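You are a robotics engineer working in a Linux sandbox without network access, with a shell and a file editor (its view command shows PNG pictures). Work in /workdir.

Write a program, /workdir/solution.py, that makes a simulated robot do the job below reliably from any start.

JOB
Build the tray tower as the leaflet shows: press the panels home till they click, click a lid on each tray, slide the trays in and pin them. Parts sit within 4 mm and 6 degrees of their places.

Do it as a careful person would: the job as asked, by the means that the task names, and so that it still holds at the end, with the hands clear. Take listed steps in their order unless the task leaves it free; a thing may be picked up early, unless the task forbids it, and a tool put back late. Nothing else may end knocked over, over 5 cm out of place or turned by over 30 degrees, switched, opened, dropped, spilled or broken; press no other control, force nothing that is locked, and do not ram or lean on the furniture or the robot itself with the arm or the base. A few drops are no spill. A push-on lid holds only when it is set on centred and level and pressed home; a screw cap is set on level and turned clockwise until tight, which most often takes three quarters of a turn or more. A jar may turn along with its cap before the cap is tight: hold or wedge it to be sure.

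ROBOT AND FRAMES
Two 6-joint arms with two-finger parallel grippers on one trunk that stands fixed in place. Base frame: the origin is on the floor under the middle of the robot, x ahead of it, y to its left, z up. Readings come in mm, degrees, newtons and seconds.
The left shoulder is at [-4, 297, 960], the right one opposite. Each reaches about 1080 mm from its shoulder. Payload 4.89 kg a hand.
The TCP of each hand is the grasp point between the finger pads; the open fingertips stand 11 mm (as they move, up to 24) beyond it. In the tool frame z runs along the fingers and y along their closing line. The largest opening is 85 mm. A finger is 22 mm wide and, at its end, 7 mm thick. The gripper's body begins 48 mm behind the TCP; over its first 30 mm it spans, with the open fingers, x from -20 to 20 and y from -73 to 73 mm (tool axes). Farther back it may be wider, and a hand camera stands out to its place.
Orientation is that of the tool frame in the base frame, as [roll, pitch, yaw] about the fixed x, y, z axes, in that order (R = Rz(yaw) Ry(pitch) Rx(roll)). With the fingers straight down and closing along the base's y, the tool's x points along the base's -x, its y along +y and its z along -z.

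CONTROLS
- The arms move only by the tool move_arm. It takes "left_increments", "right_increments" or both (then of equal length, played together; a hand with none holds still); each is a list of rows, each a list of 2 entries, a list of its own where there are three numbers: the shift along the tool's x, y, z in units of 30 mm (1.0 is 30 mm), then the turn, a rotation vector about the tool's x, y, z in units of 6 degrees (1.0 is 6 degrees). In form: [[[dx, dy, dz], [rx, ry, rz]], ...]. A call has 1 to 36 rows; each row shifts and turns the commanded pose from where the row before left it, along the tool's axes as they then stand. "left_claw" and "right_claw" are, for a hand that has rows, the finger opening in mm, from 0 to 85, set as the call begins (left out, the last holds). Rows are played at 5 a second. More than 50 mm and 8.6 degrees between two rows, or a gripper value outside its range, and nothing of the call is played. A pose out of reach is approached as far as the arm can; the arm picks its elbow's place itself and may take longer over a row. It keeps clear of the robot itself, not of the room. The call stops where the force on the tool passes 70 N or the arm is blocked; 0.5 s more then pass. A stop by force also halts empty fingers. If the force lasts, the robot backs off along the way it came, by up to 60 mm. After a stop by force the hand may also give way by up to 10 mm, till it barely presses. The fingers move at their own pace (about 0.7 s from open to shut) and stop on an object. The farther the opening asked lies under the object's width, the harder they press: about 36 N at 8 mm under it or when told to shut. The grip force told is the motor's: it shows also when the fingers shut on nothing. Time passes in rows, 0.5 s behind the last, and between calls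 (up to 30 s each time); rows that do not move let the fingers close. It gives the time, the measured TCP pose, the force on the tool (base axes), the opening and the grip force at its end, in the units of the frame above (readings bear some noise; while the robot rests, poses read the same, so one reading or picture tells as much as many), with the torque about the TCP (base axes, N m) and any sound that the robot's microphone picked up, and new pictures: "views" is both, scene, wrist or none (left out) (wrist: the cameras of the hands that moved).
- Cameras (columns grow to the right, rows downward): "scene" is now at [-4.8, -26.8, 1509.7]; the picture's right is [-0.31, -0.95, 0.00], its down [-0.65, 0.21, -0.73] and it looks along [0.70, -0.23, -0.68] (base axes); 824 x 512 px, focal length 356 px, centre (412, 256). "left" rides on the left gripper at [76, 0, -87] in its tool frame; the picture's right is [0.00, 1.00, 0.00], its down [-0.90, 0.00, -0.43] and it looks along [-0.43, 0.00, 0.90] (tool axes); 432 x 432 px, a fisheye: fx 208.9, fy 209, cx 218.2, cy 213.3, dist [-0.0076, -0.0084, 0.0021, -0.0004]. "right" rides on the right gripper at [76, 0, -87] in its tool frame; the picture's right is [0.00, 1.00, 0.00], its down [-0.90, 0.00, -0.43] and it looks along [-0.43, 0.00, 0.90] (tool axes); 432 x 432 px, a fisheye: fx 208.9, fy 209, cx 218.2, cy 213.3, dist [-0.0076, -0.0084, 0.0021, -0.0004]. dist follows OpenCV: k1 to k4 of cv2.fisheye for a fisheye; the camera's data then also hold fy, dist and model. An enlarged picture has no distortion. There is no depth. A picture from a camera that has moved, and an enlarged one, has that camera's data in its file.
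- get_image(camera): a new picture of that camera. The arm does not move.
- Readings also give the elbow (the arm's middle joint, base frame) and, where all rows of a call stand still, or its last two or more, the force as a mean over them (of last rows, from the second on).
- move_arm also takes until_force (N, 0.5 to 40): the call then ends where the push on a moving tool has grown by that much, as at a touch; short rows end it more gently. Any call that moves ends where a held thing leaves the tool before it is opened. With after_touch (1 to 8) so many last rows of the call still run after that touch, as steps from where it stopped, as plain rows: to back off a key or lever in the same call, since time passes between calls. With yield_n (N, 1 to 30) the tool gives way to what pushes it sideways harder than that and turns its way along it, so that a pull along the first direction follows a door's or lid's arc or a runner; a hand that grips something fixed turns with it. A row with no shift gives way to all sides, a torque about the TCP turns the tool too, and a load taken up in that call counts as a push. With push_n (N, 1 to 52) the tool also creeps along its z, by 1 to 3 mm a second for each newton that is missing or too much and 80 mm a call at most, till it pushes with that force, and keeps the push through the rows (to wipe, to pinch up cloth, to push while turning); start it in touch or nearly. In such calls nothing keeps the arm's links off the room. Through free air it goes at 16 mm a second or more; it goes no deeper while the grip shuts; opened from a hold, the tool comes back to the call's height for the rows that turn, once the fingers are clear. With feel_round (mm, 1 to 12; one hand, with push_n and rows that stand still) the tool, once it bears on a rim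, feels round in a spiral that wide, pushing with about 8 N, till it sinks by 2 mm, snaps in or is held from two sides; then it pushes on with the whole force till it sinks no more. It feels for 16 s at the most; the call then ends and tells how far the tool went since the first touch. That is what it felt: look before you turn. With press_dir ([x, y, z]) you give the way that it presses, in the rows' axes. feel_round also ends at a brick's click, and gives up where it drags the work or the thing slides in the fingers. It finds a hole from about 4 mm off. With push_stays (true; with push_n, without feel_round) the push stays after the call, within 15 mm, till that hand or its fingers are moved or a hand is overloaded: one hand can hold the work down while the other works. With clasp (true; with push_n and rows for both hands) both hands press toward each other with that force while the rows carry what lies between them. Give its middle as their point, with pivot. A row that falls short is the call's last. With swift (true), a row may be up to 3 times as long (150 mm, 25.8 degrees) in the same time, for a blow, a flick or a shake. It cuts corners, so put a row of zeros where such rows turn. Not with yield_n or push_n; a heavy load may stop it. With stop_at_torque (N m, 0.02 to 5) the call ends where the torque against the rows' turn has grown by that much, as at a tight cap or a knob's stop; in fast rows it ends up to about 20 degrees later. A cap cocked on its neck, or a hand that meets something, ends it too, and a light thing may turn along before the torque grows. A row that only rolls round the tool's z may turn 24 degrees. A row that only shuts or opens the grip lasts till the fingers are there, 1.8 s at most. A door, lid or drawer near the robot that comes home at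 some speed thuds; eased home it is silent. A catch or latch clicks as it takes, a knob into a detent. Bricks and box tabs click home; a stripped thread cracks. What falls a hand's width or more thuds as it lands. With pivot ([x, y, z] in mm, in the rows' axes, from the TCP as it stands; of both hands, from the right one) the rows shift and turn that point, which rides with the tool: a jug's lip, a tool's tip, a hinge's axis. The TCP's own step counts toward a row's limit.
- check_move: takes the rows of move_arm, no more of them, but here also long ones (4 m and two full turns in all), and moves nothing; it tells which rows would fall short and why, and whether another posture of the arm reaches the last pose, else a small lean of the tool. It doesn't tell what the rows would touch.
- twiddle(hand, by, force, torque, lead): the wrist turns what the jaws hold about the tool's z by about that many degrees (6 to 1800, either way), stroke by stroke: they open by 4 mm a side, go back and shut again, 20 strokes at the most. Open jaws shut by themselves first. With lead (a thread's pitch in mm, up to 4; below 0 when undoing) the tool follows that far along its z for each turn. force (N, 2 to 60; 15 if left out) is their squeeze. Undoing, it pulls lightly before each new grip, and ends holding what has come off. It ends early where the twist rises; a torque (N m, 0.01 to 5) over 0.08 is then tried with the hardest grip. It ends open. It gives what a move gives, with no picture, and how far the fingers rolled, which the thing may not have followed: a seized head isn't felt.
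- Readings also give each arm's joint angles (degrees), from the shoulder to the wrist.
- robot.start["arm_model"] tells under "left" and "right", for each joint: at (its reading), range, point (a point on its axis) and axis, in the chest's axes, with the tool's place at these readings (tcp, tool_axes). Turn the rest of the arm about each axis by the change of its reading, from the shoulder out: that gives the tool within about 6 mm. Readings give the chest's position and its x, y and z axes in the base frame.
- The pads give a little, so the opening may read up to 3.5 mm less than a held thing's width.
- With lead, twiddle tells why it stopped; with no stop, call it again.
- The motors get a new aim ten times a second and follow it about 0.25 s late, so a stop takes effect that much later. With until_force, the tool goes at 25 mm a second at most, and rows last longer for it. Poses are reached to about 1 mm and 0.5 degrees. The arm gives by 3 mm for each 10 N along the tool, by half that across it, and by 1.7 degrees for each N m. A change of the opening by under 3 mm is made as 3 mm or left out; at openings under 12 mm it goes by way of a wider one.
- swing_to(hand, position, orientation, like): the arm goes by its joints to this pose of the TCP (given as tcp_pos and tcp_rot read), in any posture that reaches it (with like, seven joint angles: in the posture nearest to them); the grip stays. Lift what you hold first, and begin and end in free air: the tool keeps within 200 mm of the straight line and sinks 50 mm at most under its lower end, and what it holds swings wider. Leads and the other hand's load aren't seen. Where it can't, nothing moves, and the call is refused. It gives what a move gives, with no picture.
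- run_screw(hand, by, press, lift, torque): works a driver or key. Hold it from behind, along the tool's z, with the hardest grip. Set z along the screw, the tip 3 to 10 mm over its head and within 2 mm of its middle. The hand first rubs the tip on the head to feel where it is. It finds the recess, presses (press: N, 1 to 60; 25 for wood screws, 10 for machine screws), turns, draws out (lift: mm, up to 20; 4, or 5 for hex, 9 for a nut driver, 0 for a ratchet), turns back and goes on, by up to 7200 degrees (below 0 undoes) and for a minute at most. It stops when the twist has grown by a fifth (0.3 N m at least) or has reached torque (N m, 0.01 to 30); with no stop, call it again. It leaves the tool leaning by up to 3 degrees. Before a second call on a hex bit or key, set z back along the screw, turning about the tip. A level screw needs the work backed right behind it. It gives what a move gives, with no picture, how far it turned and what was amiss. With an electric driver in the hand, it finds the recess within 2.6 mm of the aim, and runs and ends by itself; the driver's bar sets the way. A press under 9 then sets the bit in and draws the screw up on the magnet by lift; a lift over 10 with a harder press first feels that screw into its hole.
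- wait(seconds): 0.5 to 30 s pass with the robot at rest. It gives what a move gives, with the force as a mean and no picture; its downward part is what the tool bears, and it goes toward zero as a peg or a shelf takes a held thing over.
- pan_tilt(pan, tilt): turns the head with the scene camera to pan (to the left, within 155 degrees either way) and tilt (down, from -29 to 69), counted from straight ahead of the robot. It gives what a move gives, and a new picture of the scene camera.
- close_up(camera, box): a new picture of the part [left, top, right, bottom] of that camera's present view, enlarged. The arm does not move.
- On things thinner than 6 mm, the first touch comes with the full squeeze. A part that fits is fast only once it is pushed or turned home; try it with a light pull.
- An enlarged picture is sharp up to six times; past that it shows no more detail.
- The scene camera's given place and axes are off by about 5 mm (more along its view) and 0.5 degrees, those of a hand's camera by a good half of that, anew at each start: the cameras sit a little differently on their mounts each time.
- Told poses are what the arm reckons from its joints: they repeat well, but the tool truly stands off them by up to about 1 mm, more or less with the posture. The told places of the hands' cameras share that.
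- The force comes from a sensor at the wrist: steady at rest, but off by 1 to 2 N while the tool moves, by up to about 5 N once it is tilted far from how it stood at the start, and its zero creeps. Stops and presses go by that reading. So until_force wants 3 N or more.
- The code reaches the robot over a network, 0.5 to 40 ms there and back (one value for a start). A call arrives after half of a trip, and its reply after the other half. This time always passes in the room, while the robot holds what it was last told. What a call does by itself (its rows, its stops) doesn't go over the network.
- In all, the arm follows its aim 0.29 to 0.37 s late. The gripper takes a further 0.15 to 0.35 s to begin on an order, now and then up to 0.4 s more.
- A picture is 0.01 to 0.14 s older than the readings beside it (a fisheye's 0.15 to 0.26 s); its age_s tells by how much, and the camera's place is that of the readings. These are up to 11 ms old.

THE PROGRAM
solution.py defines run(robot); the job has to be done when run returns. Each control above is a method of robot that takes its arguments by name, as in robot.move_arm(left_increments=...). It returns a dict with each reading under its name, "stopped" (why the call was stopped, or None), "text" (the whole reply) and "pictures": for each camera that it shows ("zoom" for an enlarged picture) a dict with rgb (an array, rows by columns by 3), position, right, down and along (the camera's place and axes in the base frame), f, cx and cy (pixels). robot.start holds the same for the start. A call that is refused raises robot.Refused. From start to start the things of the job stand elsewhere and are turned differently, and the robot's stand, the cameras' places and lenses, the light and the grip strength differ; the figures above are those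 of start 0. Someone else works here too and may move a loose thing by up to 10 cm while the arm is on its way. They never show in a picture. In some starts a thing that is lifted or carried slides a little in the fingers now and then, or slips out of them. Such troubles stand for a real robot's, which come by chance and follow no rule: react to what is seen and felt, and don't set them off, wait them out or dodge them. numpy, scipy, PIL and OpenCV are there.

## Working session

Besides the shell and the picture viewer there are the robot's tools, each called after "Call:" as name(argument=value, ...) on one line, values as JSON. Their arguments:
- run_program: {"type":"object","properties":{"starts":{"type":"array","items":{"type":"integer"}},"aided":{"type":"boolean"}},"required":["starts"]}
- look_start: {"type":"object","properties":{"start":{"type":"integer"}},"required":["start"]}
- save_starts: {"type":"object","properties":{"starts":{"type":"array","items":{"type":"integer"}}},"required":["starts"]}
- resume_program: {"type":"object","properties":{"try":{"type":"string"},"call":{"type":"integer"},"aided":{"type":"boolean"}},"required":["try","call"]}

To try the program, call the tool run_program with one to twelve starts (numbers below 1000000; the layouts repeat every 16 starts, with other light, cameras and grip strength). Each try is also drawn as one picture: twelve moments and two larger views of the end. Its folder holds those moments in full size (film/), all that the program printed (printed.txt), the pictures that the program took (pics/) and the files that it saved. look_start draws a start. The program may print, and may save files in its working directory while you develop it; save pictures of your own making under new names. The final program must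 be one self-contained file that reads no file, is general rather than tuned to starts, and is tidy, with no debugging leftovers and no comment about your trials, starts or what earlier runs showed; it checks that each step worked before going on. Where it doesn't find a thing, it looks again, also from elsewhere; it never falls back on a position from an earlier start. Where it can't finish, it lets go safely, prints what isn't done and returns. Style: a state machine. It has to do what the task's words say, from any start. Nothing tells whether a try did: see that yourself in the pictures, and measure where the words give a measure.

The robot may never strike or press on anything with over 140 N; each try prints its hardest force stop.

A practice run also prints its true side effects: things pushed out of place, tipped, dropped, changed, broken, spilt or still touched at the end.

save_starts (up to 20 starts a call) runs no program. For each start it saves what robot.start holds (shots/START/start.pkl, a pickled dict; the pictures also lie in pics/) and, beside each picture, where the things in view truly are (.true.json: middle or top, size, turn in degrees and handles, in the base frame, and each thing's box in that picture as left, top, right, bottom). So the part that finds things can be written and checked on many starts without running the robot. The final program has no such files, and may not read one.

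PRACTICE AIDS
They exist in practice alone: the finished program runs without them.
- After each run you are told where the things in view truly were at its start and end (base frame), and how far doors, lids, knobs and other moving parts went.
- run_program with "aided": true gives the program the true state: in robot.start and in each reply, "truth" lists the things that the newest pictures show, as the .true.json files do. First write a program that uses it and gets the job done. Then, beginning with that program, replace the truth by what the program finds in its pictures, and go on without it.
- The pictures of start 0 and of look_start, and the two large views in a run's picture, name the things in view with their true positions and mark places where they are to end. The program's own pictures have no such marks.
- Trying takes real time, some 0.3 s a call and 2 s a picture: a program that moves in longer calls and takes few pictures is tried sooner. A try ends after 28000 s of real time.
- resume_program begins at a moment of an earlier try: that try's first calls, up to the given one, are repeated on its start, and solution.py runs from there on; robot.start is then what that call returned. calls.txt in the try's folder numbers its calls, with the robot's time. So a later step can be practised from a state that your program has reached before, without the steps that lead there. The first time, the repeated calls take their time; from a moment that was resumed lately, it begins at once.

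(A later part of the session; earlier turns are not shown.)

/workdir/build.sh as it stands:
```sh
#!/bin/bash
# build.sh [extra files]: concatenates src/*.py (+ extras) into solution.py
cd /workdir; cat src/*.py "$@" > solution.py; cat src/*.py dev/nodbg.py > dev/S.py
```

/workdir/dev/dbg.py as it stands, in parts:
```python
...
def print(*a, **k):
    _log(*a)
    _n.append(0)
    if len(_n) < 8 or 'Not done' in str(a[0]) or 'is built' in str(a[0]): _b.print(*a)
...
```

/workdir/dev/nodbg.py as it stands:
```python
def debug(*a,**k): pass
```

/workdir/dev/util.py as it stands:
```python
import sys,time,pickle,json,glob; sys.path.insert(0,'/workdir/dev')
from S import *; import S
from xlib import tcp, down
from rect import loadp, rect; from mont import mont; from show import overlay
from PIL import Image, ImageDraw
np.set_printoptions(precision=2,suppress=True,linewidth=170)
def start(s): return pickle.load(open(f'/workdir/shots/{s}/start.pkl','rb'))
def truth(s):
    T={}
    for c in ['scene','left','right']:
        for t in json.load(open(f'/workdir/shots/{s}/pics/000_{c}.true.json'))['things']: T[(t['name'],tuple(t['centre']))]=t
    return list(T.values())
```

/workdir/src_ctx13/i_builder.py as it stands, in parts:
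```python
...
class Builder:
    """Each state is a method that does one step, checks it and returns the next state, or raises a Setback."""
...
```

```bash
cd /workdir && ls runs/047_start305 runs/047_start305/pics && cat runs/047_start305/calls.txt | cut -c1-200; ls runs/047_start307; cat runs/047_start307/printed.txt; cat dev/ttab.py
```

```text
runs/047_start305:
calls.txt
film
film.png
pics
printed.txt
solution.py

runs/047_start305/pics:
000_left.json
000_left.png
000_right.json
000_right.png
000_scene.json
000_scene.png
003_scene.json
003_scene.png
004_scene.json
004_scene.png
005_scene.json
005_scene.png
006_scene.json
006_scene.png
007_scene.json
007_scene.png
1 6.2 s move_arm
2 6.2 s get_image
3 8.5 s pan_tilt
4 10.7 s pan_tilt
5 13.3 s pan_tilt
6 16.0 s pan_tilt
calls.txt
film
film.png
pics
printed.txt
solution.py
pick: the fingers meet something on their way down to the lid 2
pick: the lid 2 is not where it was
carry: the right hand finds no clear way
lay: the right arm is held up as it lowers the lid 2
lay: the right arm is held up as it lowers the lid 2
pick: the lid 2 is not where it was
search: cannot find: lid 2
search: cannot find: lid 2
pick: the base is not held as it should be
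pick: the base is not held as it should be
pick: the base is not held as it should be
pick: the base is not where it was
search: cannot find: lid 2
search: cannot find: lid 2
search: cannot find: lid 2
search: cannot find: lid 2
search: cannot find: lid 2
search: cannot find: lid 2
search: cannot find: lid 2
search: cannot find: lid 2
search: cannot find: lid 2
search: cannot find: lid 2
search: cannot find: lid 2
search: cannot find: lid 2
Not done: blue, pin
from v import *
exec(open('tplan.py').read().split("def statics")[0])
import os
G=[float(a) for a in sys.argv[1:]]
for s in sorted(map(int,os.listdir('/workdir/shots')),key=lambda s:(s%16,s)):
    T=pickle.load(open(f'stat{s%16}.pkl','rb'))[0]; st=start(s); b=Builder(FakeRobot(st)); out=[]
    for g in G:
        pic=b.eyes.scene_picture(st['pictures']['scene']); pic.balls=pic.balls+(0,0,0,g); ahead=pic.frame[:3,2]
        place,score=find_table([pic],np.degrees(np.arctan2(ahead[1],ahead[0]))+15)
        f=Fit(b.room.table.members(),place,pic,(16,16,4,.2,.2,2)); P=levelled(f.place)
        d=apply(inv(P)@T,[(-450,0,0),(0,0,0),(400,0,0)])[:,1]
        out.append(f"{'BAD' if abs(d).max()>22 else '   '} wall {d[np.abs(d).argmax()]:4.0f} sc {score:.2f} q {f.quality:.2f} a {f.agreement:.2f} n {f.count:3d}")
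    print(f'{s:3d}',s%16,' | '.join(out),flush=True)
```

View /workdir/runs/047_start305/film.png

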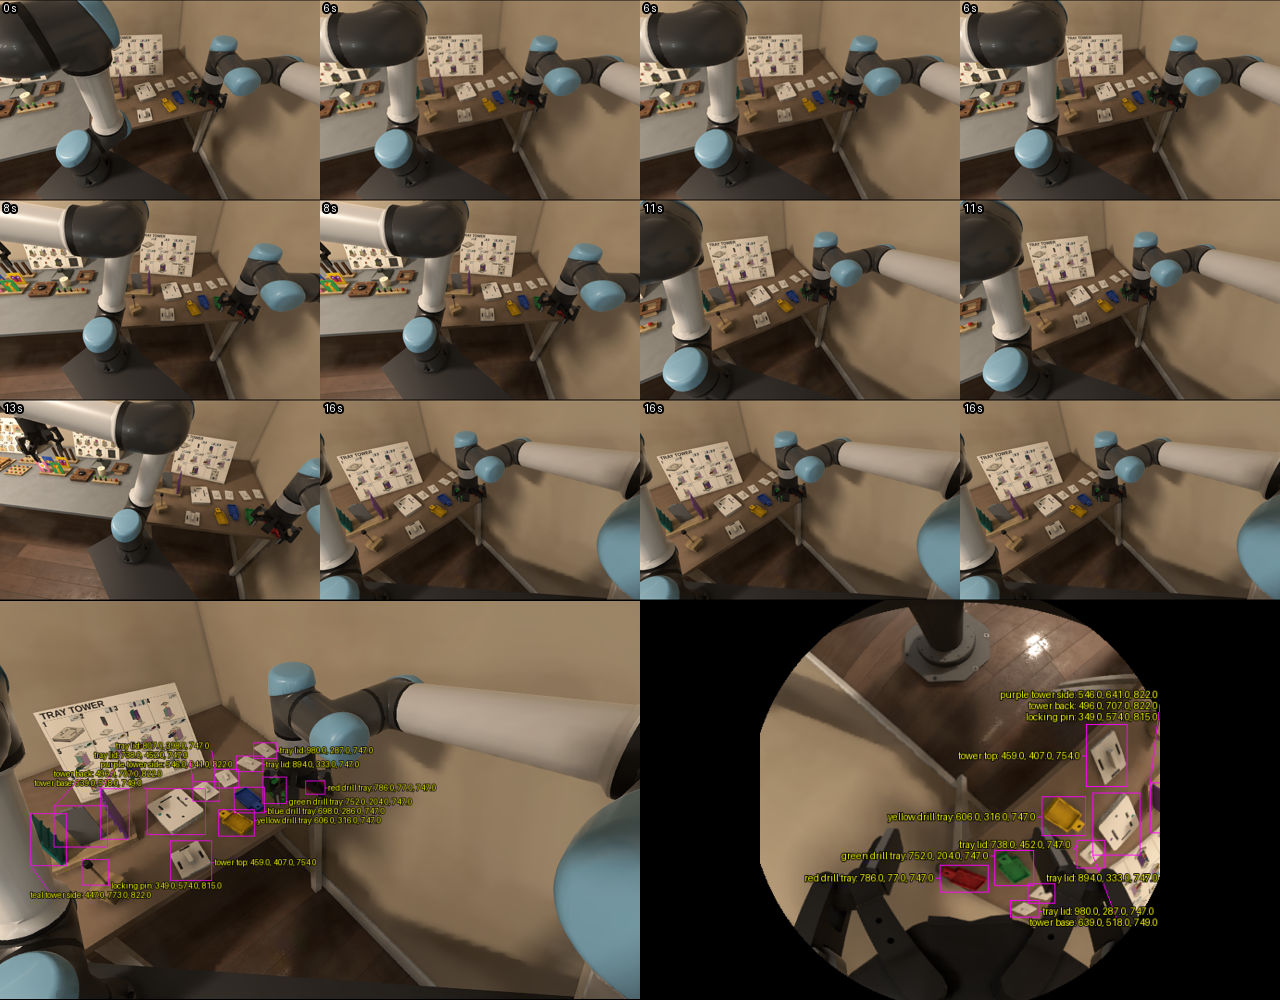

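View /workdir/runs/047_start307/film.png

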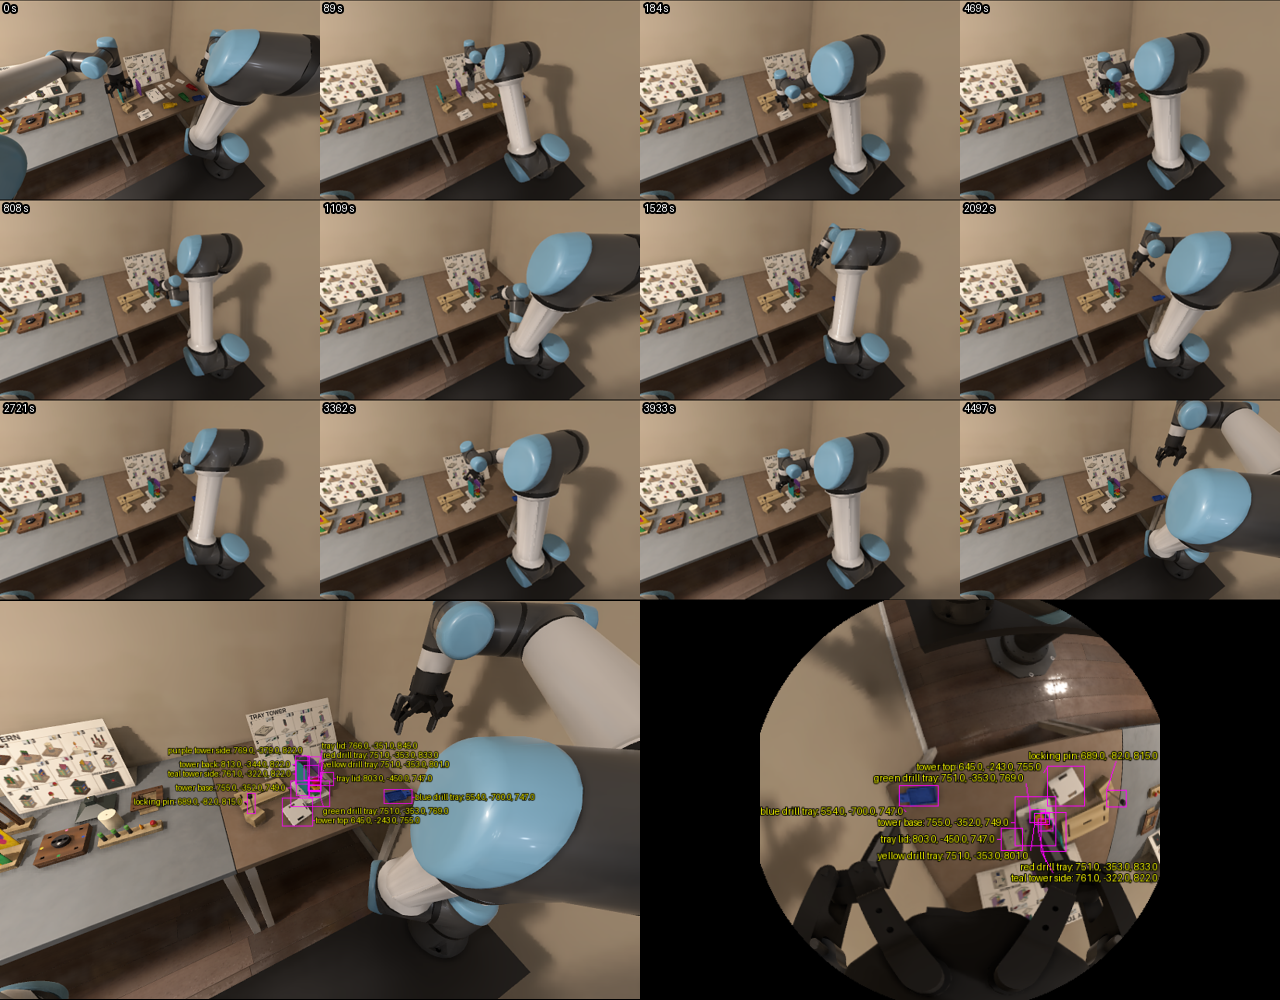

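```bash
cd /workdir && cat > dev/stop.py <<'E'


# dev: stop early
_as = Builder.after_setback
def _after(self, state):
    if sum(self.tries.values()) > 60 or self.link.reading['clock'] > 1300: raise SystemExit('enough')
    return _as(self, state)
Builder.after_setback = _after
E
./build.sh dev/dbg.py dev/stop.py; cat runs/047_start305/pics/003_scene.json; cat dev/v.py | head -60; cat dev/lg.sh; grep -n "stop\|force" runs/047_start307/calls.txt | head; sed -n 330,345p runs/047_start307/calls.txt
```

```text
{"position": [-13.3, 39.9, 1505.1], "right": [0.4809, -0.8768, 0.0], "down": [-0.6303, -0.3457, -0.6951], "along": [0.6094, 0.3343, -0.7189], "f": 400.3, "cx": 412.0, "cy": 256.0, "age_s": 0.024}"""v.py RUN n n n : overlays of the fits saved by dbg.py"""
from util import *
def mkbox(f,h): return Box(*[(-x,x) for x in h],f)
def loadf(run,n):
    d=pickle.load(open(glob.glob(f'/workdir/runs/{run}*/f{n:03d}.pkl')[0],'rb')); p=Picture.__new__(Picture); p.__dict__.update(d)
    p.rgb=p.rgb.astype('float32'); p.boxes=[mkbox(*b) for b in d['boxes']]; return p
def asfit(p,k):
    g=p.fits[k]; f=Fit.__new__(Fit); f.members=[(FALLEN_SHAPES[n[:-1]] if n[-1]=='*' else SHAPES[n],o) for n,o in g['members']]; f.place=g['place']; f.pictures=[p]; f.grain=max(1,p.scale(f.place[:3,3])/2.5)
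    f.blockers=[mkbox(*b) for b in g['blockers']]; f.mount=g['mount']; f.play=g['play']; f.prior=g['prior']; return f
def refit(p,k,play=None,prior=None,**o):
    f=asfit(p,k); P=f.prior if prior is None else prior
    return Fit(f.members,P,p,f.play if play is None else play,f.blockers,frame=P@f.mount,**o)
def draw(fits,zoom=1.5,gamma=.7,label=''):
    pic=fits[0].pictures[0]; im=(255*(pic.rgb/255)**gamma).astype('uint8'); im=cv2.resize(im,None,fx=zoom,fy=zoom,interpolation=cv2.INTER_CUBIC)
    for f in fits:
        for t in f.traces(round(2*f.grain)):
            o,c=t.offsets(); o=o/f.grain
            for p,a,b,ol in zip(t.pixels,o,c,t.silhouette):
                col=((0,255,0) if ol else (0,200,255)) if abs(a)<1.2 and b>.5 else (255,0,0); q=(p+.5)*zoom-.5
                cv2.circle(im,(int(q[0]*16),int(q[1]*16)),18,col,-1,cv2.LINE_AA,4)
    cv2.putText(im,label,(4,16),0,.55,(255,255,0),1); return Image.fromarray(im)
import os; RE=os.environ.get("RE")
if __name__=="__main__":
    ims=[]; run=sys.argv[1]
    for a in sys.argv[2:]:
        if '_' in a: run=a; continue
        p=loadf(run,int(a)); ims.append(draw([(refit if RE else asfit)(p,k) for k in range(len(p.fits))],1.25,label=run+' '+a))
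    mont(ims,'/workdir/m0.png',3 if len(ims)!=4 else 2)
#!/bin/bash
# lg.sh RUN : the log without routine lines
cut -c1-${W:-190} /workdir/runs/$1/log.txt | sed 's/np.float64//g; s/\([0-9]\.[0-9][0-9]\)[0-9]*/\1/g' | grep -v "^   \(cal\|find\|table\|locate\|holder\|down\|press\|grip\|lift\|anyhow\|slide\|--\|midway\|calibrated\) \|^ *$"
330 640.4 s move_arm
331 640.4 s close_up
332 642.8 s move_arm
333 642.8 s close_up
334 644.2 s move_arm
335 645.6 s move_arm
336 646.8 s move_arm
337 648.0 s move_arm
338 649.3 s move_arm
339 650.5 s move_arm
340 651.9 s move_arm
341 653.1 s move_arm
342 655.2 s move_arm
343 655.2 s close_up
344 656.9 s move_arm
345 657.0 s close_up
```

Call:
run_program(starts=[307,305], aided=false)

```text
start 307: the program ran to its end; ended at 677 s after 448 calls; force stops 0; side effects: none; picture: runs/048_start307/film.png
truly, at the start (base frame, mm): tower base middle [748.0, -346.0, 749.0], turned -84.0 degrees; green drill tray middle [613.0, -580.0, 747.0], turned -86.0 degrees; yellow drill tray middle [583.0, -417.0, 747.0], turned -15.0 degrees; red drill tray middle [701.0, -729.0, 747.0], turned -74.0 degrees; blue drill tray middle [554.0, -700.0, 747.0], turned -9.0 degrees; locking pin middle [689.0, -82.0, 815.0], turned -62.0 degrees; teal tower side middle [808.0, -63.0, 822.0], turned -82.0 degrees; tower back middle [819.0, -145.0, 822.0], turned -82.0 degrees; purple tower side middle [830.0, -227.0, 822.0], turned -82.0 degrees; tower top middle [582.0, -188.0, 754.0], turned 6.0 degrees; tray lid middle [830.0, -553.0, 747.0], turned -69.0 degrees; tray lid middle [832.0, -461.0, 747.0], turned -85.0 degrees; tray lid middle [842.0, -681.0, 747.0], turned -60.0 degrees; tray lid middle [691.0, -470.0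, 747.0], turned -79.0 degrees; pin block middle [689.0, -82.0, 762.0], turned -62.0 degrees; panel rack middle [819.0, -145.0, 749.0], turned -82.0 degrees
truly, at the end (base frame, mm): tower base middle [754.0, -346.0, 749.0], turned -85.0 degrees; green drill tray middle [750.0, -346.0, 769.0], turned -85.0 degrees; yellow drill tray middle [750.0, -347.0, 801.0], turned -85.0 degrees; red drill tray middle [750.0, -346.0, 833.0], turned -85.0 degrees; blue drill tray middle [750.0, -347.0, 865.0], turned -85.0 degrees; locking pin middle [703.0, -351.0, 818.0], turned -174.0 degrees; teal tower side middle [761.0, -316.0, 822.0], turned -85.0 degrees; tower back middle [812.0, -340.0, 822.0], turned -85.0 degrees; purple tower side middle [767.0, -373.0, 822.0], turned -85.0 degrees; tower top middle [769.0, -344.0, 904.0], turned -85.0 degrees; tray lid middle [765.0, -346.0, 813.0], turned 95.0 degrees; tray lid middle [765.0, -344.0, 781.0], turned -85.0 degrees; tray lid middle [765.0, -345.0, 845.0], turned -85.0 degrees; tray lid middle [765.0, -345.0, 877.0], turned 95.0 degrees
The tray tower is built and pinned.

start 305: the program ran to its end; ended at 15 s after 6 calls; force stops 0; side effects: none; picture: runs/048_start305/film.png
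truly, at the start (base frame, mm): tower base middle [639.0, 518.0, 749.0], turned -39.0 degrees; green drill tray middle [752.0, 204.0, 747.0], turned -53.0 degrees; yellow drill tray middle [606.0, 316.0, 747.0], turned 149.0 degrees; red drill tray middle [786.0, 77.0, 747.0], turned -31.0 degrees; blue drill tray middle [698.0, 286.0, 747.0], turned -41.0 degrees; locking pin middle [349.0, 574.0, 815.0], turned -17.0 degrees; teal tower side middle [447.0, 773.0, 822.0], turned -53.0 degrees; tower back middle [496.0, 707.0, 822.0], turned -53.0 degrees; purple tower side middle [546.0, 641.0, 822.0], turned -53.0 degrees; tower top middle [459.0, 407.0, 754.0], turned -49.0 degrees; tray lid middle [894.0, 333.0, 747.0], turned -29.0 degrees; tray lid middle [738.0, 452.0, 747.0], turned -38.0 degrees; tray lid middle [980.0, 287.0, 747.0], turned 138.0 degrees; tray lid middle [807.0, 398.0, 747.0], turned -49.0 degrees; roof knob middle [233.0, 986.0, 770.0], turned -45.0 degrees; panel rack middle [496.0, 707.0, 749.0], turned -53.0 degrees
truly, at the end (base frame, mm): tower base middle [639.0, 518.0, 749.0], turned -39.0 degrees; green drill tray middle [752.0, 204.0, 747.0], turned -53.0 degrees; yellow drill tray middle [606.0, 316.0, 747.0], turned 149.0 degrees; red drill tray middle [786.0, 77.0, 747.0], turned -31.0 degrees; blue drill tray middle [698.0, 286.0, 747.0], turned -41.0 degrees; locking pin middle [349.0, 574.0, 815.0], turned -17.0 degrees; teal tower side middle [447.0, 773.0, 822.0], turned -53.0 degrees; tower back middle [496.0, 707.0, 822.0], turned -53.0 degrees; purple tower side middle [546.0, 641.0, 822.0], turned -53.0 degrees; tower top middle [459.0, 407.0, 754.0], turned -49.0 degrees; tray lid middle [894.0, 333.0, 747.0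], turned -29.0 degrees; tray lid middle [738.0, 452.0, 747.0], turned -38.0 degrees; tray lid middle [980.0, 287.0, 747.0], turned 138.0 degrees; tray lid middle [807.0, 398.0, 747.0], turned -49.0 degrees
survey: the table is not in view
survey: the table is not in view
survey: the table is not in view
survey: the table is not in view
survey: the table is not in view
Not done: back, purple, teal, top, green, yellow, red, blue, pin
```

```bash
cd /workdir && cat runs/048_start305/log.txt | grep -v '^ *$'; ls runs/047_start307/pics | head -5; ls runs/047_start307/pics | wc -l; awk '{print $1,$2,$4}' runs/047_start307/calls.txt | sed -n 345,560p | awk '{k=$3; if(k!=p){printf "%s%s@%s:%s",(NR>1?(n>1?"x"n" ":" "):""),$1,int($2),substr(k,1,3); n=1}else n++; p=k}'; echo; cat dev/mont.py | head -20; sed -n 1,40p dev/util.py
```

```text
   -- SURVEY 0.00 
   table 0.75 0.97 
   table 0.81 0.27 
survey: the table is not in view
   -- SURVEY 6.00 
   table 0.89 0.41 
survey: the table is not in view
   -- SURVEY 8.20 
   table 0.80 0.33 
survey: the table is not in view
   -- SURVEY 10.40 
   table 0.81 0.39 
survey: the table is not in view
   -- SURVEY 12.80 
   table 0.76 0.29 
survey: the table is not in view
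Not done: back, purple, teal, top, green, yellow, red, blue, pin
000_left.json
000_left.png
000_right.json
000_right.png
000_scene.json
1658
345@657:clo 346@658:movx10 356@673:clo 357@676:mov 358@676:clo 359@678:mov 360@678:clo 361@680:movx3 364@683:clo 365@687:movx6 371@694:clo 372@698:mov 373@698:clo 374@699:movx10 384@713:clo 385@715:mov 386@715:clo 387@717:mov 388@717:clo 389@718:movx11 400@731:clo 401@733:mov 402@733:clo 403@734:movx6 409@743:clo 410@745:movx14 424@761:clo 425@766:mov 426@766:clo 427@767:movx10 437@784:clo 438@787:mov 439@787:clo 440@790:mov 441@790:clo 442@791:movx7 449@799:clo 450@803:movx7 457@812:clo 458@814:mov 459@814:clo 460@816:movx3 463@821:get 464@824:mov 465@824:get 466@828:mov 467@828:get 468@835:mov 469@835:get 470@842:mov 471@842:get 472@848:mov 473@848:clo 474@851:mov 475@851:get 476@854:mov 477@854:get 478@858:mov 479@858:get 480@865:mov 481@865:get 482@869:mov 483@869:get 484@872:mov 485@872:get 486@874:mov 487@874:get 488@878:mov 489@878:get 490@885:mov 491@885:get 492@892:mov 493@892:clo 494@896:mov 495@896:clo 496@903:mov 497@903:clo 498@909:mov 499@909:get 500@913:mov 501@913:get 502@915:mov 503@915:get 504@919:mov 505@919:get 506@926:mov 507@926:get 508@935:mov 509@935:get 510@940:mov 511@940:get 512@941:mov 513@941:get 514@946:mov 515@946:get 516@952:mov 517@952:get 518@959:mov 519@959:clo 520@964:mov 521@964:clo 522@970:mov 523@970:clo 524@977:mov 525@977:get 526@982:mov 527@982:get 528@983:mov 529@983:get 530@987:mov 531@987:get 532@991:mov 533@991:get 534@998:mov 535@998:get 536@1002:mov 537@1002:get 538@1004:mov 539@1004:get 540@1008:mov 541@1008:get 542@1015:mov 543@1015:get 544@1021:mov 545@1021:clo 546@1025:mov 547@1025:clo 548@1032:mov 549@1032:clo 550@1038:mov 551@1038:get 552@1039:movx2 554@1043:get 555@1047:mov 556@1047:get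 557@1051:mov 558@1051:get 559@1058:mov 560@1058:get
import sys,pickle,numpy as np
from PIL import Image, ImageDraw
def load(f):
    if f.endswith('.pkl'): return Image.fromarray(pickle.load(open(f,'rb'))['rgb'])
    return Image.open(f).convert('RGB')
def mont(files,out,cols=3,scale=1.0,gamma=1.0):
    ims=[load(f) if isinstance(f,str) else f for f in files]
    ims=[i.resize((int(i.width*scale),int(i.height*scale)),Image.LANCZOS) for i in ims]
    w=max(i.width for i in ims);h=max(i.height for i in ims)
    W=Image.new('RGB',(w*min(cols,len(ims)),h*((len(ims)+cols-1)//cols)))
    for k,i in enumerate(ims):
        if gamma!=1: i=Image.fromarray((255*(np.array(i)/255.)**gamma).astype('uint8'))
        W.paste(i,((k%cols)*w,(k//cols)*h))
        if isinstance(files[k],str): ImageDraw.Draw(W).text(((k%cols)*w+3,(k//cols)*h+3),files[k].split('/')[-1],fill=(255,255,0))
    W.save(out)
if __name__=='__main__':
    mont(sys.argv[4:],'m0.png',int(sys.argv[1]),float(sys.argv[2]),float(sys.argv[3]))
import sys,time,pickle,json,glob; sys.path.insert(0,'/workdir/dev')
from S import *; import S
from xlib import tcp, down
from rect import loadp, rect; from mont import mont; from show import overlay
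from PIL import Image, ImageDraw
np.set_printoptions(precision=2,suppress=True,linewidth=170)
def start(s): return pickle.load(open(f'/workdir/shots/{s}/start.pkl','rb'))
def truth(s):
    T={}
    for c in ['scene','left','right']:
        for t in json.load(open(f'/workdir/shots/{s}/pics/000_{c}.true.json'))['things']: T[(t['name'],tuple(t['centre']))]=t
    return list(T.values())
```

```bash
cd /workdir && ls runs/047_start307/pics/*.png | awk -F/ '{n=$NF+0; if(n>=425 && n<=520) printf "%s ",$NF}'; echo; python3 dev/mont.py 5 0.6 0.7 $(ls runs/047_start307/pics/*.png | awk -F/ '{n=$NF+0; if(n>=438 && n<=498) print}') && python3 -c "
from PIL import Image; print(Image.open('/workdir/m0.png').size)"
```

```text
429_zoom.png 431_zoom.png 433_zoom.png 446_zoom.png 448_zoom.png 455_zoom.png 470_zoom.png 473_zoom.png 484_zoom.png 486_zoom.png 488_zoom.png 496_zoom.png 505_zoom.png 507_zoom.png 511_right.png 513_right.png 515_right.png 517_right.png 519_right.png 
(1295, 518)
```

View /workdir/m0.png

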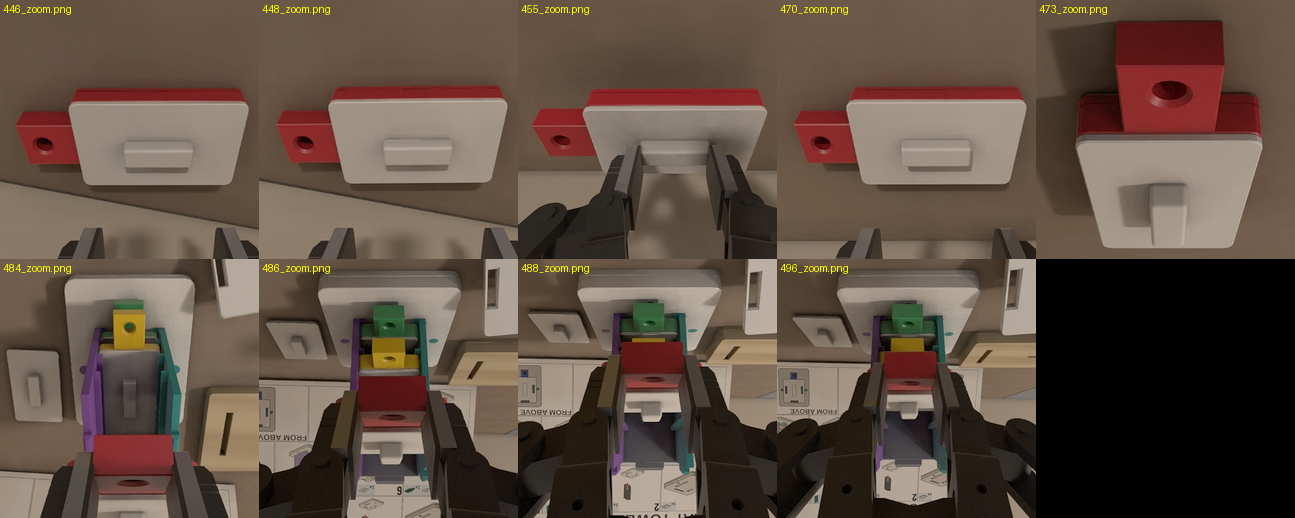

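```bash
cd /workdir && awk '{print $1,$2,$4}' runs/047_start307/calls.txt | sed -n 95,345p | awk '{k=$3; if(k!=p){printf "%s%s@%s:%s",(NR>1?(n>1?"x"n" ":" "):""),$1,int($2),substr(k,1,3); n=1}else n++; p=k}'; echo;  ls runs/047_start307/pics/*.png | awk -F/ '{n=$NF+0; if(n>=100 && n<=430) printf "%s ",$NF}'; echo; python3 dev/mont.py 7 0.45 0.7 $(ls runs/047_start307/pics/*.png | awk -F/ '{n=$NF+0; if(n>=105 && n<=285) print}')
```

```text
95@170:movx7 102@178:clo 103@184:mov 104@184:clo 105@185:movx10 115@202:clo 116@204:mov 117@204:clo 118@205:movx14 132@221:clo 133@225:mov 134@225:clo 135@226:movx6 141@236:get 142@244:mov 143@244:clo 144@245:movx4 148@258:get 149@263:mov 150@263:get 151@267:mov 152@267:get 153@274:mov 154@274:get 155@281:mov 156@281:clo 157@285:mov 158@285:clo 159@292:mov 160@292:clo 161@297:mov 162@297:get 163@299:movx2 165@302:clo 166@304:movx9 175@315:get 176@316:movx2 178@319:get 179@329:clo 180@340:get 181@348:movx2 183@349:clo 184@351:movx9 193@368:get 194@378:clo 195@389:get 196@397:mov 197@397:clo 198@399:movx10 208@419:getx2 210@427:mov 211@427:clo 212@428:movx12 224@447:get 225@451:mov 226@451:get 227@455:mov 228@455:get 229@461:mov 230@461:get 231@468:mov 232@468:clo 233@472:mov 234@472:clo 235@479:mov 236@479:clo 237@481:mov 238@481:get 239@486:mov 240@486:clo 241@490:mov 242@490:get 243@491:mov 244@491:get 245@496:mov 246@496:get 247@502:mov 248@502:get 249@510:mov 250@510:clo 251@514:mov 252@514:clo 253@521:mov 254@521:clo 255@527:mov 256@527:get 257@536:movx2 259@538:clo 260@540:movx10 270@557:clo 271@559:mov 272@559:clo 273@561:mov 274@562:clo 275@563:movx12 287@576:clo 288@579:mov 289@579:clo 290@580:movx8 298@594:clo 299@598:mov 300@598:clo 301@600:mov 302@600:clo 303@602:movx7 310@610:clo 311@613:movx7 318@622:clo 319@625:mov 320@625:clo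 321@626:movx8 329@638:clo 330@640:mov 331@640:clo 332@642:mov 333@642:clo 334@644:movx9 343@655:clo 344@656:mov 345@657:clo
110_zoom.png 112_zoom.png 123_zoom.png 126_zoom.png 138_zoom.png 140_zoom.png 157_zoom.png 159_zoom.png 167_right.png 170_zoom.png 176_right.png 178_right.png 180_right.png 183_right.png 185_zoom.png 187_zoom.png 190_zoom.png 192_right.png 195_zoom.png 206_right.png 209_right.png 210_zoom.png 212_right.png 216_zoom.png 227_right.png 228_zoom.png 229_right.png 232_zoom.png 244_right.png 245_right.png 247_zoom.png 261_right.png 263_right.png 265_right.png 267_right.png 270_zoom.png 272_zoom.png 274_zoom.png 276_right.png 278_zoom.png 280_right.png 282_right.png 285_right.png 287_right.png 289_zoom.png 291_zoom.png 293_zoom.png 296_right.png 299_zoom.png 311_zoom.png 313_zoom.png 315_zoom.png 328_zoom.png 330_zoom.png 340_zoom.png 342_zoom.png 344_zoom.png 352_zoom.png 361_zoom.png 363_zoom.png 372_zoom.png 374_zoom.png 376_zoom.png 387_zoom.png 389_zoom.png 400_zoom.png 402_zoom.png 404_zoom.png 408_zoom.png 416_zoom.png 418_zoom.png 429_zoom.png 
```

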